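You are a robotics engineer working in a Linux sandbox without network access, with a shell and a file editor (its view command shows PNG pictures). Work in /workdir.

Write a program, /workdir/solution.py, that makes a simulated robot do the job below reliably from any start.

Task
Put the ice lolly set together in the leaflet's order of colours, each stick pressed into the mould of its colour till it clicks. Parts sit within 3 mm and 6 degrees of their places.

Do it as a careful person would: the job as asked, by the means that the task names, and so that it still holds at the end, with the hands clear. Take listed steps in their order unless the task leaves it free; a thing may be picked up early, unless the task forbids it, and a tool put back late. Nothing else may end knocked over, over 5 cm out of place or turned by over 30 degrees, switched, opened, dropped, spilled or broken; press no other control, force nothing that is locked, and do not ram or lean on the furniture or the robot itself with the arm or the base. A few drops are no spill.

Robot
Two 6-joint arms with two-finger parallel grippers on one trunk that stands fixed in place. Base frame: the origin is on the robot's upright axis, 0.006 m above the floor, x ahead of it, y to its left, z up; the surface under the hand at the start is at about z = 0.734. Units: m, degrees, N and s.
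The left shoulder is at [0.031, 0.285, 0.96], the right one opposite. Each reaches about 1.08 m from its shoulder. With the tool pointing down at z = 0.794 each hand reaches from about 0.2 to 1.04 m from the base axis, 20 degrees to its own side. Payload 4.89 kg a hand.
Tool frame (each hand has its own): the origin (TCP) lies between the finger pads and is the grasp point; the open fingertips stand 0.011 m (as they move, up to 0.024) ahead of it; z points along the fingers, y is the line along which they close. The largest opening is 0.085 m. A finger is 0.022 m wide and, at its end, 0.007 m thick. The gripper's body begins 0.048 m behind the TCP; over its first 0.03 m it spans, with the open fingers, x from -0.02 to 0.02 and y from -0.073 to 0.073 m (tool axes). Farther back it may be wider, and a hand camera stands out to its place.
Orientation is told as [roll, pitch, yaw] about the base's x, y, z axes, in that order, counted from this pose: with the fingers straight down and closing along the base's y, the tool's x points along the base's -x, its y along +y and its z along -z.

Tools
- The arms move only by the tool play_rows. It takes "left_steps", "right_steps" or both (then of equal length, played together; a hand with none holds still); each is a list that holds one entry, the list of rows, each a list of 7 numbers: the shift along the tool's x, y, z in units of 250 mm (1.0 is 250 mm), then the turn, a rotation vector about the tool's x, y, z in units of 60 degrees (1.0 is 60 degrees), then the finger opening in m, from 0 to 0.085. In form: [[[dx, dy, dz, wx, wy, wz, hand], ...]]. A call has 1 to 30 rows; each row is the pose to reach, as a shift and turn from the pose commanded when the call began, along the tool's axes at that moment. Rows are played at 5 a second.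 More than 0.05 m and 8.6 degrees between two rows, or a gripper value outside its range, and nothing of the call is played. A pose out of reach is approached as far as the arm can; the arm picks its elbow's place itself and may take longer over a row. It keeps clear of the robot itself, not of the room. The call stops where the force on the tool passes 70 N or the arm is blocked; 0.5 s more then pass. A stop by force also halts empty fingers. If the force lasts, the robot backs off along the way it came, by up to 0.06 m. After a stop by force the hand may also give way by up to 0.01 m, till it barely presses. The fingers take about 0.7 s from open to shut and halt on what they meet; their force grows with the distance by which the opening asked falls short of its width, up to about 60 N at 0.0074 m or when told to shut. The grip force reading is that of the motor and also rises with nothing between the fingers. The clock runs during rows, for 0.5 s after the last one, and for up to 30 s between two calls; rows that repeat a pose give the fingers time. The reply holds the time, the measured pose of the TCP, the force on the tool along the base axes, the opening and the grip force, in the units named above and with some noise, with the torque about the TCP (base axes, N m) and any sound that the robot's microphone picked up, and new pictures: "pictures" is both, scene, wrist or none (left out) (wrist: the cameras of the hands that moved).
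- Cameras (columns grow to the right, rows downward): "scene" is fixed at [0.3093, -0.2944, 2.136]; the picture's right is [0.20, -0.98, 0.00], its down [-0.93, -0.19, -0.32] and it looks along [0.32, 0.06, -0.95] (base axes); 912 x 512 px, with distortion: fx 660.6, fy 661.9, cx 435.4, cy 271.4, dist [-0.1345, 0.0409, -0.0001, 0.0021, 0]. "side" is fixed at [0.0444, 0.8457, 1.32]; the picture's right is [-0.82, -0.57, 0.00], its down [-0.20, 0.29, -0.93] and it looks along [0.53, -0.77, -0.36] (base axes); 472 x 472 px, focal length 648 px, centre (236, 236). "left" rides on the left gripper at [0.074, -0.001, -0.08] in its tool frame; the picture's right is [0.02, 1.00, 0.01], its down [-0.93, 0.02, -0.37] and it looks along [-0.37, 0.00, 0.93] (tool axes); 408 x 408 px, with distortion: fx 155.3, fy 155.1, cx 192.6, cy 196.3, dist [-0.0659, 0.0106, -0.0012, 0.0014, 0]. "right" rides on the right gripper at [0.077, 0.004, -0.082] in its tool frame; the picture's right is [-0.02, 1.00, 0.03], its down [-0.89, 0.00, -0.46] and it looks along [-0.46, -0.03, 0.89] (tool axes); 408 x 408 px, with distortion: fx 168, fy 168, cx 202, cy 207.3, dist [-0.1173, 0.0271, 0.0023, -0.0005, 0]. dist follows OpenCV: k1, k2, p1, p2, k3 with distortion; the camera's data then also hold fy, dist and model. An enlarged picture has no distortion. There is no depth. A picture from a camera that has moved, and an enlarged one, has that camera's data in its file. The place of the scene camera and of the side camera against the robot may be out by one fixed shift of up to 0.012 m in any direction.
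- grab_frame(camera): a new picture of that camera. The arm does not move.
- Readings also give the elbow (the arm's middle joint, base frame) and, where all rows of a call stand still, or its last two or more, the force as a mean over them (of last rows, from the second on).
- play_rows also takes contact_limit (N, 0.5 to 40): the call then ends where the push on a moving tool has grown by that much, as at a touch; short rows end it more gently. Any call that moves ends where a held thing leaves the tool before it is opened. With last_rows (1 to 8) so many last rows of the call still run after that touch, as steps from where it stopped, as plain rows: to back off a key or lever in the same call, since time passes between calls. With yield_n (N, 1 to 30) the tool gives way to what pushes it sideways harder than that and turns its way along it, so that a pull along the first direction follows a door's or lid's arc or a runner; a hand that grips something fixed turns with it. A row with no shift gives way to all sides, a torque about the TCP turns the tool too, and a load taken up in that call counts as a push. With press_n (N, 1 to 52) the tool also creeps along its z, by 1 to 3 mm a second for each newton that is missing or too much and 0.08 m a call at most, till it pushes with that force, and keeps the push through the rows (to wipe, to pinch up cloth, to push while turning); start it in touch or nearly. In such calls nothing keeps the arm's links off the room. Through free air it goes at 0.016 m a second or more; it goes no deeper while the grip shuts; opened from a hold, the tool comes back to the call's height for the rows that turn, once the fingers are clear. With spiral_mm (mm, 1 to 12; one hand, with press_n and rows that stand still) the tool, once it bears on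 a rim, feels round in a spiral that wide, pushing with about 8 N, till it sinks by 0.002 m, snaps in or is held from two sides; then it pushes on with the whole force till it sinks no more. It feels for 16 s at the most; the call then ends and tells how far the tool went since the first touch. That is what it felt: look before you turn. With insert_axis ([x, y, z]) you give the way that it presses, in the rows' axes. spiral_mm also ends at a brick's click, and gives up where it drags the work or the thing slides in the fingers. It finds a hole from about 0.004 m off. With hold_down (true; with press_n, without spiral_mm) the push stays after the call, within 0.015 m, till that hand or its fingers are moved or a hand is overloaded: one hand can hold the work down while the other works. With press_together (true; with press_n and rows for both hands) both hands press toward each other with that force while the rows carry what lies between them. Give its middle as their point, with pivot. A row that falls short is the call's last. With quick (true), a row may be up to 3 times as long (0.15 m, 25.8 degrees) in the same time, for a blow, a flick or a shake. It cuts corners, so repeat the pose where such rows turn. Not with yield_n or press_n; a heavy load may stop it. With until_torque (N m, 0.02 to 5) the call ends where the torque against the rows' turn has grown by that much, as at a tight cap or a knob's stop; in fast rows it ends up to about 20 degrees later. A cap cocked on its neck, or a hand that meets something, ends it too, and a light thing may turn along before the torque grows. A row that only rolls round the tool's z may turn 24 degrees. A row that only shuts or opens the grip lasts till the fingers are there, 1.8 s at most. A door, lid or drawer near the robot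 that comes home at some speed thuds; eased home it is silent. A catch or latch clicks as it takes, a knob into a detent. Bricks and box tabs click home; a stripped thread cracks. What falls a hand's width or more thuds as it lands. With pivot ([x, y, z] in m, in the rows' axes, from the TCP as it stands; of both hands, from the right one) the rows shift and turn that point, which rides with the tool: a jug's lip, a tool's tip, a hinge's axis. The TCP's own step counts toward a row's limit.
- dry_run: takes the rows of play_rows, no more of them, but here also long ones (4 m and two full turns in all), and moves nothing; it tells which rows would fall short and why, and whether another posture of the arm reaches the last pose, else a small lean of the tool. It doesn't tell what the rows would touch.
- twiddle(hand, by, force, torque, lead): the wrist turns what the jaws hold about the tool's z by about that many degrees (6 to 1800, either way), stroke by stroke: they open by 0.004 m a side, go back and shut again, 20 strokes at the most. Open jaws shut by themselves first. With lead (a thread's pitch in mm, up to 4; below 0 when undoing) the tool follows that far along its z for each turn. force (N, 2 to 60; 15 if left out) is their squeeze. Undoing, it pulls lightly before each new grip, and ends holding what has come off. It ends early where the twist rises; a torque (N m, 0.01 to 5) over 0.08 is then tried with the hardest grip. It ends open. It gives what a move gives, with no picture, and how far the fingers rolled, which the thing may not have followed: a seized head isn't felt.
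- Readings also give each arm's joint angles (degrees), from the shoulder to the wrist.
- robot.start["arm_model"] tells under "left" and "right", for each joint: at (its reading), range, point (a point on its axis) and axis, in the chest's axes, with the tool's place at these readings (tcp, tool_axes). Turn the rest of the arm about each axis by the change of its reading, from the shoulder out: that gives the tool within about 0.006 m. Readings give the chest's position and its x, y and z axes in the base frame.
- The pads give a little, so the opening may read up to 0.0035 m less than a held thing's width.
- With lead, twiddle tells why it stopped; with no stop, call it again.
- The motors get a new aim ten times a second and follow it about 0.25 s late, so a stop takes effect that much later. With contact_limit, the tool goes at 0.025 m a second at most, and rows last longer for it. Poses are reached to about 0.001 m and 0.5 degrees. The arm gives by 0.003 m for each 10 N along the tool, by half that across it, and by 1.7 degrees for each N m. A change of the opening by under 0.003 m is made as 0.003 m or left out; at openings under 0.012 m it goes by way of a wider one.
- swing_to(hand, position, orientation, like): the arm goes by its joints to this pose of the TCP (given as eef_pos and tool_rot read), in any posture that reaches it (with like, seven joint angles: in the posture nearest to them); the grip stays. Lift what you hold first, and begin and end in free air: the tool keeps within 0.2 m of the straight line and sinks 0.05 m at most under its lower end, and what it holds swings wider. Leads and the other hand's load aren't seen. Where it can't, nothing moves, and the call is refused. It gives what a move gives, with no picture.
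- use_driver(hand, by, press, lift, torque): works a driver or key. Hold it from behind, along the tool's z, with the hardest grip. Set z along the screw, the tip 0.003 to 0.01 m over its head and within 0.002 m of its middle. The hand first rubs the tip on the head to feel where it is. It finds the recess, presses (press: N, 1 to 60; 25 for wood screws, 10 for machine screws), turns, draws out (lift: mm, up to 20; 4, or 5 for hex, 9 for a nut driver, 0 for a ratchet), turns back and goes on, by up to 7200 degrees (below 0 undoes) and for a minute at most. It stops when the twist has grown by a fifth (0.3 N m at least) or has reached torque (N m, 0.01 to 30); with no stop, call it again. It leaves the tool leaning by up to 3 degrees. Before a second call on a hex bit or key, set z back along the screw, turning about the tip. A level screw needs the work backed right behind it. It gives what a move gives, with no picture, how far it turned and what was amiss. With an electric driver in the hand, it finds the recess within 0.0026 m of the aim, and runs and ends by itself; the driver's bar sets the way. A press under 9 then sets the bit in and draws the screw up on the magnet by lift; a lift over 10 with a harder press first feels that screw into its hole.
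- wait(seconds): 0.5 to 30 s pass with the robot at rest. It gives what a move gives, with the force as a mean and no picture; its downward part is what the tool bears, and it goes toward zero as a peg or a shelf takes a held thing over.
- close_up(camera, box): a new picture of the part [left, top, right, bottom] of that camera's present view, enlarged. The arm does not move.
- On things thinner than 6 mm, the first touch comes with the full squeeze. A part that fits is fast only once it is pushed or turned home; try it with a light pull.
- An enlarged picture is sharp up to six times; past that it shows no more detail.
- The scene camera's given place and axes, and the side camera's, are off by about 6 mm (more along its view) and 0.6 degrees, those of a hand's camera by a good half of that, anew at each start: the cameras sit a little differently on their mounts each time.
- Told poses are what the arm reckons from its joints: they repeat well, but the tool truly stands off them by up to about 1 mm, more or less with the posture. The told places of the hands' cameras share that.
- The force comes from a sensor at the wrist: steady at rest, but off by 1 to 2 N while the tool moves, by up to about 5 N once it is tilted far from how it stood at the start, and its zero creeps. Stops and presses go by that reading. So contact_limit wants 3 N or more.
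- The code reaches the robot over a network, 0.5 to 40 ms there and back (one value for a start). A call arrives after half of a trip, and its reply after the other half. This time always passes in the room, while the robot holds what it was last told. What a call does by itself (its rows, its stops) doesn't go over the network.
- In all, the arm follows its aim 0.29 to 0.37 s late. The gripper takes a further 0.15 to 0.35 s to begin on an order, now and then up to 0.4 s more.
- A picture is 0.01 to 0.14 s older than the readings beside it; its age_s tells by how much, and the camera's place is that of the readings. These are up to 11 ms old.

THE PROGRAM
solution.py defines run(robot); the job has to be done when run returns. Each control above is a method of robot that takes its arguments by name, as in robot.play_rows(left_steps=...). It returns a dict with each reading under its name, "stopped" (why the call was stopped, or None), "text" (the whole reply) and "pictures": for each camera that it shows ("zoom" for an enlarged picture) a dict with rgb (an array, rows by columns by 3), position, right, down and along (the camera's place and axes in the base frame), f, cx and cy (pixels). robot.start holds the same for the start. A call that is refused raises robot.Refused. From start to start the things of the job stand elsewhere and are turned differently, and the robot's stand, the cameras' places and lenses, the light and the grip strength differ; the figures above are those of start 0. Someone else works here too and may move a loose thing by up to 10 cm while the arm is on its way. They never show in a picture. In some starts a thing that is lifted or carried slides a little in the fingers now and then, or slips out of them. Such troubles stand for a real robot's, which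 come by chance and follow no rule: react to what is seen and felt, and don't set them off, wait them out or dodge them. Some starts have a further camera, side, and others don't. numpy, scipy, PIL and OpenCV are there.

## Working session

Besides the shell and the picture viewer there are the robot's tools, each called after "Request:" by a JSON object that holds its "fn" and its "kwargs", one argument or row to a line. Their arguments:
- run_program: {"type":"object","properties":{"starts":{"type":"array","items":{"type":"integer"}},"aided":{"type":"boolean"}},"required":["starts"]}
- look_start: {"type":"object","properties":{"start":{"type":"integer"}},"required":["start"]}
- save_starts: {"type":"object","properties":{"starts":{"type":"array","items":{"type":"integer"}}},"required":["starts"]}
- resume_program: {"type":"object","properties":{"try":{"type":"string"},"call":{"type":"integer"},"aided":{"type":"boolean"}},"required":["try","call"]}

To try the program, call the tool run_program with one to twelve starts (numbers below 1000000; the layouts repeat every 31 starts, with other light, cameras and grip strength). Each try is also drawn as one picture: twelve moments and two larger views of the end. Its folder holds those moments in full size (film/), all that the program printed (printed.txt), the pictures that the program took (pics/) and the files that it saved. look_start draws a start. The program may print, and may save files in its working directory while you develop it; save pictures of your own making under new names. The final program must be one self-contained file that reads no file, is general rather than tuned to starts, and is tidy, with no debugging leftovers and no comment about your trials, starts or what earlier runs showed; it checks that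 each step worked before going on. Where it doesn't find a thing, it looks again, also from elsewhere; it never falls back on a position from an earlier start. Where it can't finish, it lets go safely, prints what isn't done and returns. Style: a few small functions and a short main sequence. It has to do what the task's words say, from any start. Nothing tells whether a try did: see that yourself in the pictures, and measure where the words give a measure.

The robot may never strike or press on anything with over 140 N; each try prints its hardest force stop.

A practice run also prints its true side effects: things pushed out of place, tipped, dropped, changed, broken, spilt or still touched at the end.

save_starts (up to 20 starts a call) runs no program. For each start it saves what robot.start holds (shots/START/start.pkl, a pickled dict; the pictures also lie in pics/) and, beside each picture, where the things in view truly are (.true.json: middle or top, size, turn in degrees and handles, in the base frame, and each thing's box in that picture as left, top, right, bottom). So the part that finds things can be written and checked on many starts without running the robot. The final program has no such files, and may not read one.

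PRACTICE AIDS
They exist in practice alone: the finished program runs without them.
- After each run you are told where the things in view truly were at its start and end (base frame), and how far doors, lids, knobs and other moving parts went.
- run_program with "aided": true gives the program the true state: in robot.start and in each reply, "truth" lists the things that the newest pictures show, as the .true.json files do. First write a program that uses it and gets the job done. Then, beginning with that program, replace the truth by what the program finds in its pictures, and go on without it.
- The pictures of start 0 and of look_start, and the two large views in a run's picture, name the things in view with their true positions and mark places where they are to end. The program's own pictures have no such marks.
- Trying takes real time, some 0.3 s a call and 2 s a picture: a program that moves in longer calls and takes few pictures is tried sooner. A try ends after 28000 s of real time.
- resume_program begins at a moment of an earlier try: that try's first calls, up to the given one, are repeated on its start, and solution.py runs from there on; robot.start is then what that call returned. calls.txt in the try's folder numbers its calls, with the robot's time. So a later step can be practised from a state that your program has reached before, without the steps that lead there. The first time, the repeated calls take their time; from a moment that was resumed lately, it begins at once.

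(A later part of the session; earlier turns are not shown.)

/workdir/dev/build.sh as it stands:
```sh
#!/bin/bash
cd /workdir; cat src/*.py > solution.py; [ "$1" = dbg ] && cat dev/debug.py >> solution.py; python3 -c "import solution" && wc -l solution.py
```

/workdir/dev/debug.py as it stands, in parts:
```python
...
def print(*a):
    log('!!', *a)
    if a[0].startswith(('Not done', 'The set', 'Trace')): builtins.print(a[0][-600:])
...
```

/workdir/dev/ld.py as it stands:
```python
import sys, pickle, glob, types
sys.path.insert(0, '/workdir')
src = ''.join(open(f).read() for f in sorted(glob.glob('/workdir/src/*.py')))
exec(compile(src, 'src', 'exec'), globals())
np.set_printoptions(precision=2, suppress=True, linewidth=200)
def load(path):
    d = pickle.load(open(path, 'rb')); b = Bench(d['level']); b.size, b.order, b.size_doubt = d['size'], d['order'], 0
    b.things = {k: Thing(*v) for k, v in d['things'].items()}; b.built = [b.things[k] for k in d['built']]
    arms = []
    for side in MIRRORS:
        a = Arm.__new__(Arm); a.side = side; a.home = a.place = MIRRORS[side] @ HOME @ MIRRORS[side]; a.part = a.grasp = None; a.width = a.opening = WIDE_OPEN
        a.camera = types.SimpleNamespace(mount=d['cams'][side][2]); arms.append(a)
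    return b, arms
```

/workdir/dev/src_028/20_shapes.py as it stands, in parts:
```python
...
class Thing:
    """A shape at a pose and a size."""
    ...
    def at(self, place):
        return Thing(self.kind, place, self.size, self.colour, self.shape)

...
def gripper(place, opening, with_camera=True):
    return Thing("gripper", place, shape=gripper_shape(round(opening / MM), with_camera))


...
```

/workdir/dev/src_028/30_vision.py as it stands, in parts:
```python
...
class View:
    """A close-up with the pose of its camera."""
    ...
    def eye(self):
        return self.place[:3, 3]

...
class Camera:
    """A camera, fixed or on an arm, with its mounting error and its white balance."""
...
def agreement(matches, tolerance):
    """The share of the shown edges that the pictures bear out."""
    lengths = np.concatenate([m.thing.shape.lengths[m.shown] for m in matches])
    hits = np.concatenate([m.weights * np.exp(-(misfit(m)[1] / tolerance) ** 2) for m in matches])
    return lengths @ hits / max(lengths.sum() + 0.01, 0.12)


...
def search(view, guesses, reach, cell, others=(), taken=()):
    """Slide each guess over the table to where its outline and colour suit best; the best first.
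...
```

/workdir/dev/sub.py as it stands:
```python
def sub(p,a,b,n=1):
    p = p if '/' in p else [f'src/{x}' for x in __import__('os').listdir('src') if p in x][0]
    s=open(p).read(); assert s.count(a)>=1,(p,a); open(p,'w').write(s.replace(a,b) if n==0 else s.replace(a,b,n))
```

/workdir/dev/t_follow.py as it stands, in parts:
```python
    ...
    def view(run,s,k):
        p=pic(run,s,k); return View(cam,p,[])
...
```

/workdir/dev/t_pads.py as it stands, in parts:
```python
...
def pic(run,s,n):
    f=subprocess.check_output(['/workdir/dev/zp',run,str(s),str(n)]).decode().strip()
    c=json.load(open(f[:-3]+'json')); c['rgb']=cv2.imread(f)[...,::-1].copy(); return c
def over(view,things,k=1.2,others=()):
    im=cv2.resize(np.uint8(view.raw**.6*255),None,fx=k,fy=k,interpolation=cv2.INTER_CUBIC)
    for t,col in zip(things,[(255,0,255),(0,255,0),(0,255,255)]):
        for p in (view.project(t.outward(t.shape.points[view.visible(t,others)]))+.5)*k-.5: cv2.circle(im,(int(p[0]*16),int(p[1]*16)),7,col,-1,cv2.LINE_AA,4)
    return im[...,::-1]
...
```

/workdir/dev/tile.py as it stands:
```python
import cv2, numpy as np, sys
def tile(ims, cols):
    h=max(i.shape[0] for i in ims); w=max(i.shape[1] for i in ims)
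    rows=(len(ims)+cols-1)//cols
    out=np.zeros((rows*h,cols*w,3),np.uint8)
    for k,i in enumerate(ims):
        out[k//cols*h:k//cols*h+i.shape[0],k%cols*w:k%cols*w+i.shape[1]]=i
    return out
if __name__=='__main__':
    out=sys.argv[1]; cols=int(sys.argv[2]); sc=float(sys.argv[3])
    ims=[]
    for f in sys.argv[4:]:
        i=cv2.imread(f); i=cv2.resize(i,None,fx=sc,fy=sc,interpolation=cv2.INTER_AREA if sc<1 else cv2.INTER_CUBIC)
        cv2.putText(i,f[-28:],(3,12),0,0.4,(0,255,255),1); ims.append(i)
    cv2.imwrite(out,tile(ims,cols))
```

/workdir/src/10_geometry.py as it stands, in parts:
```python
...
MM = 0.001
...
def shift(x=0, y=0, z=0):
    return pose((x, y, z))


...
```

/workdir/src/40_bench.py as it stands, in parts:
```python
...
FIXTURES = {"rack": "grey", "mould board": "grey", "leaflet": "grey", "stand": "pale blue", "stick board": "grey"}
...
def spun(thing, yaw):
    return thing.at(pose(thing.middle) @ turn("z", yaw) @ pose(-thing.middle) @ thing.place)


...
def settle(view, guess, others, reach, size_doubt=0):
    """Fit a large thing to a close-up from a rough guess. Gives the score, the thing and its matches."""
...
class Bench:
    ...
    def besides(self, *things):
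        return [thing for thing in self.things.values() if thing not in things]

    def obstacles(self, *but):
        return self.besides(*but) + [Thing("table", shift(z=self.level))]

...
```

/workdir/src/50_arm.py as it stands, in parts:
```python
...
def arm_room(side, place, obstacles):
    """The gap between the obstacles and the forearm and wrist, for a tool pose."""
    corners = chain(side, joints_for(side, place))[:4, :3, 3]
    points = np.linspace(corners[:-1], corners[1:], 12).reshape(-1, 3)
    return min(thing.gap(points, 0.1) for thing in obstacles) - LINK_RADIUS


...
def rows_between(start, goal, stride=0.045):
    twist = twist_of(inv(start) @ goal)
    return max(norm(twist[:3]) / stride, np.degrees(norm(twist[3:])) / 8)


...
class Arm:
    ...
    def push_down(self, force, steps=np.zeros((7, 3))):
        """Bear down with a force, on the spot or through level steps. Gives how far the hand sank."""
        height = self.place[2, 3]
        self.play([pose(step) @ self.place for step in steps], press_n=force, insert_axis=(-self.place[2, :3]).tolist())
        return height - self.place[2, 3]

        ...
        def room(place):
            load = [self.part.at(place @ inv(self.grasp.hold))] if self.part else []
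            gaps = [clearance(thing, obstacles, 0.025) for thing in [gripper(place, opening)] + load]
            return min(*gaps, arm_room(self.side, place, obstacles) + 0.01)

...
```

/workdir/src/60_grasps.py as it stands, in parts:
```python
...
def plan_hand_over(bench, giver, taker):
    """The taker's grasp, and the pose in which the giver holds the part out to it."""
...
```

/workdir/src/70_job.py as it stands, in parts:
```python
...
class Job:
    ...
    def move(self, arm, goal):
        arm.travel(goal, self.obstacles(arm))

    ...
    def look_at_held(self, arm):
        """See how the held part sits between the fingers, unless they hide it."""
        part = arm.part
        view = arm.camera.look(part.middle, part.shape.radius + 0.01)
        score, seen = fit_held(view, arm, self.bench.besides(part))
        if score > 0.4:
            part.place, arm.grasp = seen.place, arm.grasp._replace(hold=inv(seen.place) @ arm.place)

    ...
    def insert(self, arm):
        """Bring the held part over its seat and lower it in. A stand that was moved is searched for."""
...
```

```bash
cd /workdir && dev/lg 030 81 0 45 200; dev/rep 030 | cut -c1-170 | head -60; grep -h "no handle" runs/030*/log.txt | head; grep -A12 DRAG runs/030_start86/log.txt | cut -c1-170 | head -30
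```

```text
[7 #4] fixture rack True 0.83 d1
[7 #5] fixture mould board True 0.61 d2
[7 #6] fixture leaflet True 0.6 d3
[7 #12] fixture stand True 0.13 d4
[7 #13] fixture stick board True 0.68 d5
[37 #32] cal [('s', 'rack', 0.88), ('s', 'mould b', 0.75), ('s', 'leaflet', 0.69), ('s', 'stand', 0.89), ('s', 'stick b', 0.74), ('l', 'mould b', 0.52), ('l', 'rack', 0.85), ('l', 'stand', 0.57), ('l'
[37 #32] !! Trouble: the cameras disagree about where things stand.
[44 #36] fixture rack True 0.84 d6
[44 #38] fixture mould board True 0.66 d7
[44 #39] fixture leaflet True 0.59 d8
[44 #40] fixture stand True 0.71 d9
[44 #41] fixture stick board True 0.65 d10
== 030_start81
  Trouble: the cameras disagree about where things stand. #32 #60 #90 #119
== 030_start86
  Trouble: the yellow mould slipped out of the fingers. #118
  Trouble: the yellow mould is not where it was. #148 #178 #208 #236
  Trouble: the green stick slipped out of the fingers. #334
== 030_start87
== 030_start89
  Trouble: the fingers shut to 36.0 mm, not on the yellow stick. #242
== 030_start91
== 030_start92
== 030_start93
== 030_start94
== 030_start96
  Trouble: the yellow stick slipped out of the fingers. #276
== 030_start97
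== 030_start98
  Trouble: the left arm stopped short: stopped in row 8 (left hand): the arm was blocked (forearm on something outside); the commanded pose is now the
== 030_start99
align 66 [0.06 0.02 0.36] [0.46 0.55 0.97] [0.9 1.  1.  1.1 1.2 1.2 1.3 1.3] [0.8 0.8 0.8 0.9 0.9]
030_start93 f-1 | f-0 | f-0 | f-1 | f0 | f6 4:2 25:-4*
[42 #40]  no handle scene 0.61 0.36 err [ 44.2 353.7  77.6] tilt 3/104
[557 #347]  no handle scene 0.56 0.27 err [ -2.4 125.9  82.7] tilt 2/107
[557 #347]  no handle scene 0.56 0.27 err [ -2.4 125.9  82.7] tilt 2/107
[453 #253]  no handle scene 0.63 0.37 err [ -5.4 -36.2   2.5] tilt 2/1
[453 #253]  no handle scene 0.63 0.37 err [ -5.4 -36.2   2.5] tilt 2/1
[43 #41]  no handle scene 0.57 0.36 err [-60.8 375.8  70.8] tilt 4/103
[640 #335]  no handle scene 0.55 0.26 err [  2.  -40.2   0.7] tilt 0/0
[640 #335]  no handle scene 0.55 0.26 err [  2.  -40.2   0.7] tilt 0/0
[192 #138] DRAG yellow mould left slant 40 [15.2 42.6  8.8] [-86.6  50.    0. ]
[204 #141]   . left {'contact_limit': 4} [1077.6  269.2  806.7] F [1.7 1.6 1.7] g 0.0 r8 force on the tool chang 
[209 #142]   . left {'press_n': 5} [991.2 318.6 770.1] F [ 1.8  1.5 -0.2] g 0.0  
[216 #146] follow left yellow mould False 0.44 moved [0. 0. 0.] err [-89.4  51.3  -0.5] tilt 86/86 d30
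[216 #146] plan yellow mould left low w21 skew 0 lean 110 cost 0.0 slant 24 room [0. 6.] 0.0s
[221 #148] follow left yellow mould False 0.15 moved [0. 0. 0.] err [-89.4  51.3  -0.5] tilt 86/86 d31
[221 #148] !! Trouble: the yellow mould is not where it was.
[229 #153]  stand True 0.7 moved [ 0. -0.  0.] d32
[229 #165] found [('yellow mould', 0.9, 0.2)]
[229 #165] surveyed, missing [] level 0.7404 size 1.0489
[239 #168] follow left yellow mould True 0.87 moved [ 0.4  0.2 -0.8] err [-0.2  0.2 -0.3] tilt 86/86 d33
[239 #168] DRAG yellow mould left slant 40 [15.1 42.7  8.5] [-100.    0.    0.]
[251 #171]   . left {'contact_limit': 4} [1079.1  268.1  806.3] F [2.1 1.2 0.8] g 0.0 r8 force on the tool chang 
[256 #172]   . left {'press_n': 5} [980.4 268.6 776.3] F [7.1 1.  6.1] g 0.0  
[263 #176] follow left yellow mould False 0.46 moved [0. 0. 0.] err [-98.2  -0.8  -0.3] tilt 86/86 d34
[263 #176] plan yellow mould left low w21 skew 0 lean 110 cost 0.0 slant 24 room [0. 6.] 0.1s
[270 #178] follow left yellow mould False 0.21 moved [0. 0. 0.] err [-98.2  -0.8  -0.3] tilt 86/86 d35
[270 #178] !! Trouble: the yellow mould is not where it was.
[278 #183]  stand True 0.7 moved [-0.  0.  0.] d36
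[278 #195] found [('yellow mould', 0.91, 0.2)]
[278 #195] surveyed, missing [] level 0.7404 size 1.0489
[287 #198] follow left yellow mould True 0.87 moved [ 0.4  0.1 -0.9] err [-0.3 -0.1 -0.4] tilt 86/86 d37
[287 #198] DRAG yellow mould left slant 40 [15.4 42.6  9.6] [-100.    0.    0.]
[300 #201]   . left {'contact_limit': 4} [1079.2  266.8  806.6] F [2.2 1.4 0.6] g 0.0 r8 force on the tool chang 
[305 #202]   . left {'press_n': 5} [980.8 268.3 771.4] F [8.  1.3 6.7] g 0.0  
[312 #206] follow left yellow mould False 0.28 moved [0. 0. 0.] err [-99.3   0.9  -0.4] tilt 86/86 d38
[312 #206] plan yellow mould left low w21 skew 0 lean 120 cost 0.5 slant 34 room [0. 6.] 0.1s
[319 #208] follow left yellow mould False 0.17 moved [0. 0. 0.] err [-99.3   0.9  -0.4] tilt 86/86 d39
[319 #208] !! Trouble: the yellow mould is not where it was.
[327 #213]  stand True 0.7 moved [ 0. -0. -0.] d40
```

```bash
cd /workdir && grep " cal " runs/030_start81/log.txt runs/029_start81/log.txt | cut -c1-420; grep -B8 -A8 "stopped short" runs/030_start98/log.txt | cut -c1-200
```

```text
runs/030_start81/log.txt:[37 #32] cal [('s', 'rack', 0.88), ('s', 'mould b', 0.75), ('s', 'leaflet', 0.69), ('s', 'stand', 0.89), ('s', 'stick b', 0.74), ('l', 'mould b', 0.52), ('l', 'rack', 0.85), ('l', 'stand', 0.57), ('l', 'stand', 0.66), ('l', 'pads', 0.84), ('r', 'stick b', 0.52), ('r', 'stand', 0.65), ('r', 'stand', 0.32), ('r', 'pads', 0.87)]
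runs/030_start81/log.txt:[74 #60] cal [('s', 'rack', 0.88), ('s', 'mould b', 0.75), ('s', 'leaflet', 0.68), ('s', 'stand', 0.89), ('s', 'stick b', 0.73), ('l', 'mould b', 0.53), ('l', 'rack', 0.88), ('l', 'stand', 0.75), ('l', 'stand', 0.69), ('l', 'pads', 0.85), ('r', 'stick b', 0.52), ('r', 'stand', 0.39), ('r', 'stand', 0.75), ('r', 'pads', 0.86)]
runs/030_start81/log.txt:[116 #90] cal [('s', 'rack', 0.88), ('s', 'mould b', 0.75), ('s', 'leaflet', 0.66), ('s', 'stand', 0.89), ('s', 'stick b', 0.73), ('l', 'mould b', 0.52), ('l', 'rack', 0.87), ('l', 'stand', 0.33), ('l', 'stand', 0.68), ('l', 'pads', 0.84), ('r', 'stick b', 0.52), ('r', 'stand', 0.69), ('r', 'stand', 0.77), ('r', 'pads', 0.85)]
runs/030_start81/log.txt:[154 #119] cal [('s', 'rack', 0.88), ('s', 'mould b', 0.75), ('s', 'leaflet', 0.69), ('s', 'stand', 0.89), ('s', 'stick b', 0.73), ('l', 'mould b', 0.51), ('l', 'rack', 0.87), ('l', 'stand', 0.77), ('l', 'stand', 0.69), ('l', 'pads', 0.85), ('r', 'stick b', 0.53), ('r', 'stand', 0.39), ('r', 'stand', 0.76), ('r', 'pads', 0.86)]
runs/029_start81/log.txt:[39 #28] cal [('s', 'rack', 0.88), ('s', 'mould b', 0.75), ('s', 'leaflet', 0.69), ('s', 'stand', 0.89), ('s', 'stick b', 0.73), ('l', 'mould b', 0.52), ('l', 'rack', 0.85), ('l', 'stand', 0.75), ('l', 'stand', 0.67), ('l', 'pads', 0.85), ('r', 'stick b', 0.54), ('r', 'stand', 0.64), ('r', 'stand', 0.77), ('r', 'pads', 0.85)]
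[576 #303]  press True [0.8 0.5 1.3]
[579 #305] plan green stick right low w10 skew 0 lean 110 cost 0.0 slant 9 room [0. 6.] 0.2s
[590 #309] follow right green stick True 0.81 moved [-0.6  0.5 -0.5] err [-0.5 -1.1 -0.3] tilt 107/107 d65
[590 #309] plan green stick right low w10 skew 0 lean 110 cost 0.0 slant 9 room [0. 6.] 0.2s
[598 #313]  gripped 10.4/10.5
[600 #314] hand over top w12 skew 0 lean 10 cost 0.0 slants 50 71 1.5s
[609 #317]  held 0.81 slid [  6.4  -0.1   8.2  -0.6 -24.8   0.1] err [-0.2 -0.7 -1.1] tilt 89/88 d66
[618 #319]   . left {} [821.7 326.4 927.4] F [-3.7  3.   3.5] g 0.0852 r8 arm was blocked (forear 
[618 #319] !! Trouble: the left arm stopped short: stopped in row 8 (left hand): the arm was blocked (forearm on something outside); the commanded pose is now the measured one.
[633 #323]   . right {'contact_limit': 4} [600.1 -49.8 824.9] F [-0.5 -0.6  1.2] g 0.0104 r12 force on the tool chan 
[633 #323]  feel True [  -7.8 -234.2 -142.4]
[636 #325]  set down
[640 #328]  stand True 0.69 moved [ 0.1 -1.8  0.9] d67
[640 #335]  no handle scene 0.55 0.26 err [  2.  -40.2   0.7] tilt 0/0
[640 #335]  no handle scene 0.55 0.26 err [  2.  -40.2   0.7] tilt 0/0
[640 #336] found [('green stick', 0.86, 0.1)]
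[640 #336] surveyed, missing [] level 0.7479 size 1.0496
```

```bash
cd /workdir && ls runs/030_start98/film | head -20; sed -n 316,321p runs/030_start98/calls.txt | cut -c1-200; python dev/tile.py v/a.jpg 1 0.8 runs/030_start98/film.png
```

```text
00_0s.png
01_29s.png
02_67s.png
03_96s.png
04_140s.png
05_178s.png
06_252s.png
07_325s.png
08_450s.png
09_566s.png
10_736s.png
11_781s.png
316 609.1 s play_rows
317 609.1 s close_up
318 615.6 s play_rows
319 618.5 s play_rows
320 623.5 s play_rows
321 625.1 s play_rows
```

View /workdir/v/a.jpg

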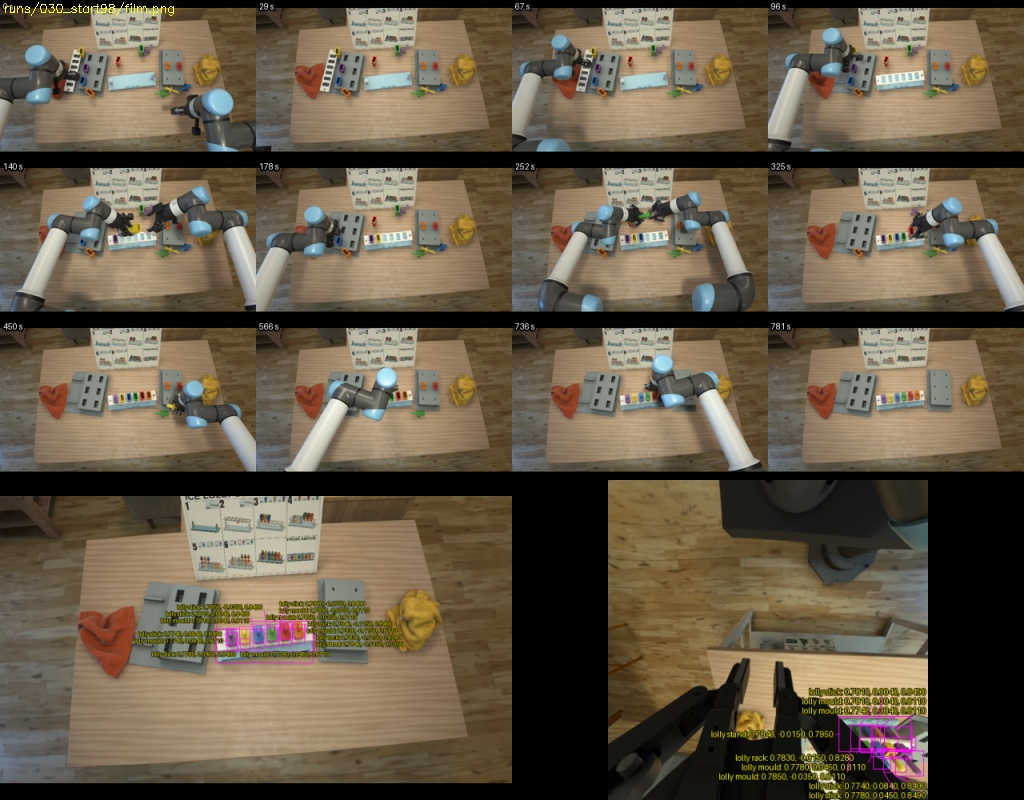

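```bash
cd /workdir && cat > /tmp/t.py <<'E'
import sys,time; sys.path.insert(0,'/workdir/dev')
from t_pads import *
b,arms=load('runs/029_start81/bench0052.pkl'); dd=pickle.load(open('runs/029_start81/bench0052.pkl','rb'))
b.things={k:b.things[k] for k in FIXTURES}
cl=[int(l.split()[0]) for l in open('runs/030_start81/calls.txt') if 'close_up' in l]
ims=[]
for n,side in ((32,'right'),(60,'right'),(90,'left')):
    c=[k for k in cl if k<=n]
    for k in ([c[-2],c[-4]] if side=='right' else [c[-10]]):
        cam=Camera.__new__(Camera); cam.error=np.eye(4); cam.gains=dd['cams'][side][1]; view=View(cam,pic('030',81,k))
        view.fingers=[gripper(view.told@inv(dd['cams'][side][2]),.085,False)]
        t=b.things['stand']; t=t.at(shift(.005,.005,.008)@t.place); others=b.besides(b.things['stand'])
        guesses=[spun(Thing(t.kind,t.place,t.size*f,t.colour),y) for f in 1+.05*np.linspace(-1,1,5) for y in range(-4,5)]
        r=search(view,guesses,.05,2*MM,others)
        print(k,[(round(s,2),((g.middle-t.middle)*1000).round()[:2].tolist(),round(g.size/t.size,3)) for s,g in r[:4]])
        sc,th,_=settle(view,t,others,.05,.05); print('  ',sc,th.size,(th.middle-t.middle)*1000)
        ims.append(over(view,[th],.9,others))
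cv2.imwrite('v/a.jpg',np.hstack(ims[:4]))
E
OMP_NUM_THREADS=1 python /tmp/t.py; dev/lg 030 81 0 121 100 | grep fixture | head -0; python dev/tile.py v/b.jpg 2 0.7 runs/030_start81/d004.jpg runs/030_start81/d009.jpg
```

```text
31 [(np.float64(1.11), [-7.0, -4.0], np.float64(0.975)), (np.float64(1.1), [-6.0, -11.0], np.float64(1.0)), (np.float64(1.1), [-7.0, -4.0], np.float64(0.95)), (np.float64(1.1), [-7.0, 6.0], np.float64(0.95))]
   0.7557902605899305 1.0278823143581433 [-6.09 -6.13 -0.91]
28 [(np.float64(1.11), [-6.0, -4.0], np.float64(0.975)), (np.float64(1.09), [-7.0, 2.0], np.float64(0.95)), (np.float64(1.08), [-7.0, -4.0], np.float64(0.975)), (np.float64(1.08), [-7.0, 4.0], np.float64(0.95))]
   0.5831469653685969 1.0262052019660708 [-6.61 -4.51 -0.99]
59 [(np.float64(1.14), [-7.0, -6.0], np.float64(0.975)), (np.float64(1.11), [-7.0, -4.0], np.float64(1.0)), (np.float64(1.11), [-7.0, -6.0], np.float64(0.975)), (np.float64(1.11), [-7.0, -4.0], np.float64(1.0))]
   0.6973748498181651 1.0281849201814366 [-6.47 -6.45 -0.9 ]
56 [(np.float64(1.11), [-6.0, 4.0], np.float64(0.95)), (np.float64(1.1), [-6.0, -6.0], np.float64(0.975)), (np.float64(1.08), [-6.0, 2.0], np.float64(0.95)), (np.float64(1.08), [-6.0, -4.0], np.float64(1.0))]
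   0.5902644878263135 1.0268666807090794 [-6.14 -4.23 -0.96]
74 [(np.float64(1.1), [-11.0, -6.0], np.float64(0.95)), (np.float64(1.1), [-11.0, -2.0], np.float64(0.975)), (np.float64(1.1), [-11.0, -4.0], np.float64(0.95)), (np.float64(1.09), [-9.0, 4.0], np.float64(1.0))]
   0.7204944652471793 1.0102015187254416 [-12.1   -1.87  -1.69]
```

View /workdir/v/a.jpg

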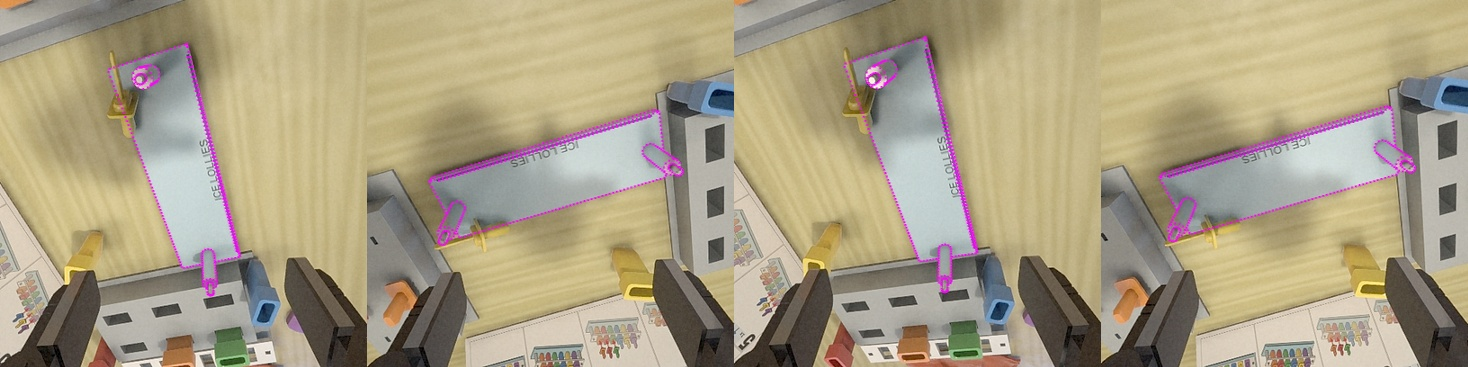

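```bash
cd /workdir && cat > /tmp/e.py <<'E'
import sys; sys.path.insert(0,'dev')
from sub import sub
sub('40_', 'others)[:3] or [(0, guesses[0])]:', 'others)[:12 if size_doubt else 3] or [(0, guesses[0])]:')
sub('70_', '''        if any(agreement([found], 1.5 * MM) < (0.25 if "board" in found.thing.kind else 0.42) for found in matches):
''', '''        sound = {(found.view.camera, found.thing.kind) for found in matches
                 if agreement([found], 1.5 * MM) > (0.25 if "board" in found.thing.kind else 0.42)}
        if any((found.view.camera, found.thing.kind) not in sound for found in matches):
''')
sub('70_', '''        grasp, place = plan_hand_over(self.bench, giver, taker)
        self.move(giver, place @ giver.grasp.hold)
        self.look_at_held(giver)
''', '''        for _ in range(3):
            grasp, place = plan_hand_over(self.bench, giver, taker)
            self.move(giver, place @ giver.grasp.hold)
            self.look_at_held(giver)
            if rows_between(place, part.place, 0.01) < 0.7:
                break
''')
sub('70_', '''        arm.push_down(5, np.linspace(0, step, 20))
''', '''        arm.push_down(6)
        arm.push_down(6, np.linspace(0, step, 20))
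''')
sub('50_', '''ends = [(self.place, room(self.place)), (goal, room(goal))]''', '''ends = [(self.place, room(self.place)), (goal, max(room(goal), 0.012))]''')
sub('60_', '''            cost += 200 * max(0, 0.015 - arm_room(arm.side, part.place @ grasp.hold, others))
''', '''            room = arm_room(arm.side, part.place @ grasp.hold, others)
            cost += 200 * max(0, 0.015 - room) if room > 0 else np.inf
''')
sub('60_', '''    obstacles = bench.obstacles(giver.part)
    cost, k =''', '''    obstacles = bench.besides(giver.part) + [Thing("table", shift(z=bench.level + CLOTH_HEIGHT))]
    cost, k =''')
sub('60_', '''HAND_OVER_COST = 2.5
''', '''HAND_OVER_COST = 2.5
CLOTH_HEIGHT = 0.05
''')
E
python /tmp/e.py; dev/build.sh dbg; ls -d runs/030* runs/029* | OMP_NUM_THREADS=1 xargs -P 8 -n 3 python dev/t_plan.py | cut -c1-230 | grep -E '!!|ARM'; nproc
```

```text
1892 solution.py
029_start84 l[c1.9]2 l0 l0 l0 l0 l[sk12][c4.3]>(80,-12,12;60,46)[MARM27]>(80,-12,12;50,50)0 l0 l[sk12][c4.2]>(80,-12,12;50,66)0 r>(80,-12,12;50,42)0 r>(80,-12,12;50,50)0 r>(80,-12,12;50,50)0 l0 l0 67s
030_start89 l0 l0 r0 l0 l0 l0 l0 r>(88,-0,12;50,62)0 r0 r>(88,0,12;60,53)[MARM29]0 r[sk24][c7.9]>(88,-0,12;50,48)[MARM38]0 r>(88,0,12;60,52)[MARM38]0 r0 109s
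029_start81 l0 l>(92,12,12;40,56)2 l0 l0 l0 l0 l0 r>(92,12,12;50,42)0 r>(92,12,12;50,62)3 r>(92,12,12;50,52)2 r>(92,12,12;60,51)[MARM10]0 r0 r0 134s
029_start78 l1 l3 l0 l0 l>(86,6,12;60,43)[MARM34]>(66,-18,12;60,66)0 l0 l0 r>(86,6,12;50,62)0 r0 r>(86,6,12;50,62)0 r0 l>(86,6,12;50,50)0 r[ARM19]>(86,6,12;30,51)1 168s
030_start98 l0 l0 l0 l0 r>(92,-6,12;50,50)>(66,0,12;60,62)0 r2 l0 r[sk-12][c4.7]>(90,6,12;40,42)0 r>(90,6,12;50,52)0 r[c2.0]>(90,6,12;50,71)[MARM40]0 r>(90,6,12;50,71)[MARM30]0 r0 r0 131s
030_start92 l1 l1 l0 l0 l2 l3 l0 r0 r0 r>(88,-6,12;50,50)0 r>(88,-6,12;50,50)0 r0 r>(88,-6,12;60,49)[MARM21]0 33s
2Traceback (most recent call last):
  File "/workdir/dev/t_plan.py", line 33, in <module>
    for d in sys.argv[1:]: dry(sorted(glob.glob(d+'/bench*'))[0])
                               ~~~~~~~~~~~~~~~~~~~~~~~~~~~~~~^^^
IndexError: list index out of range
```

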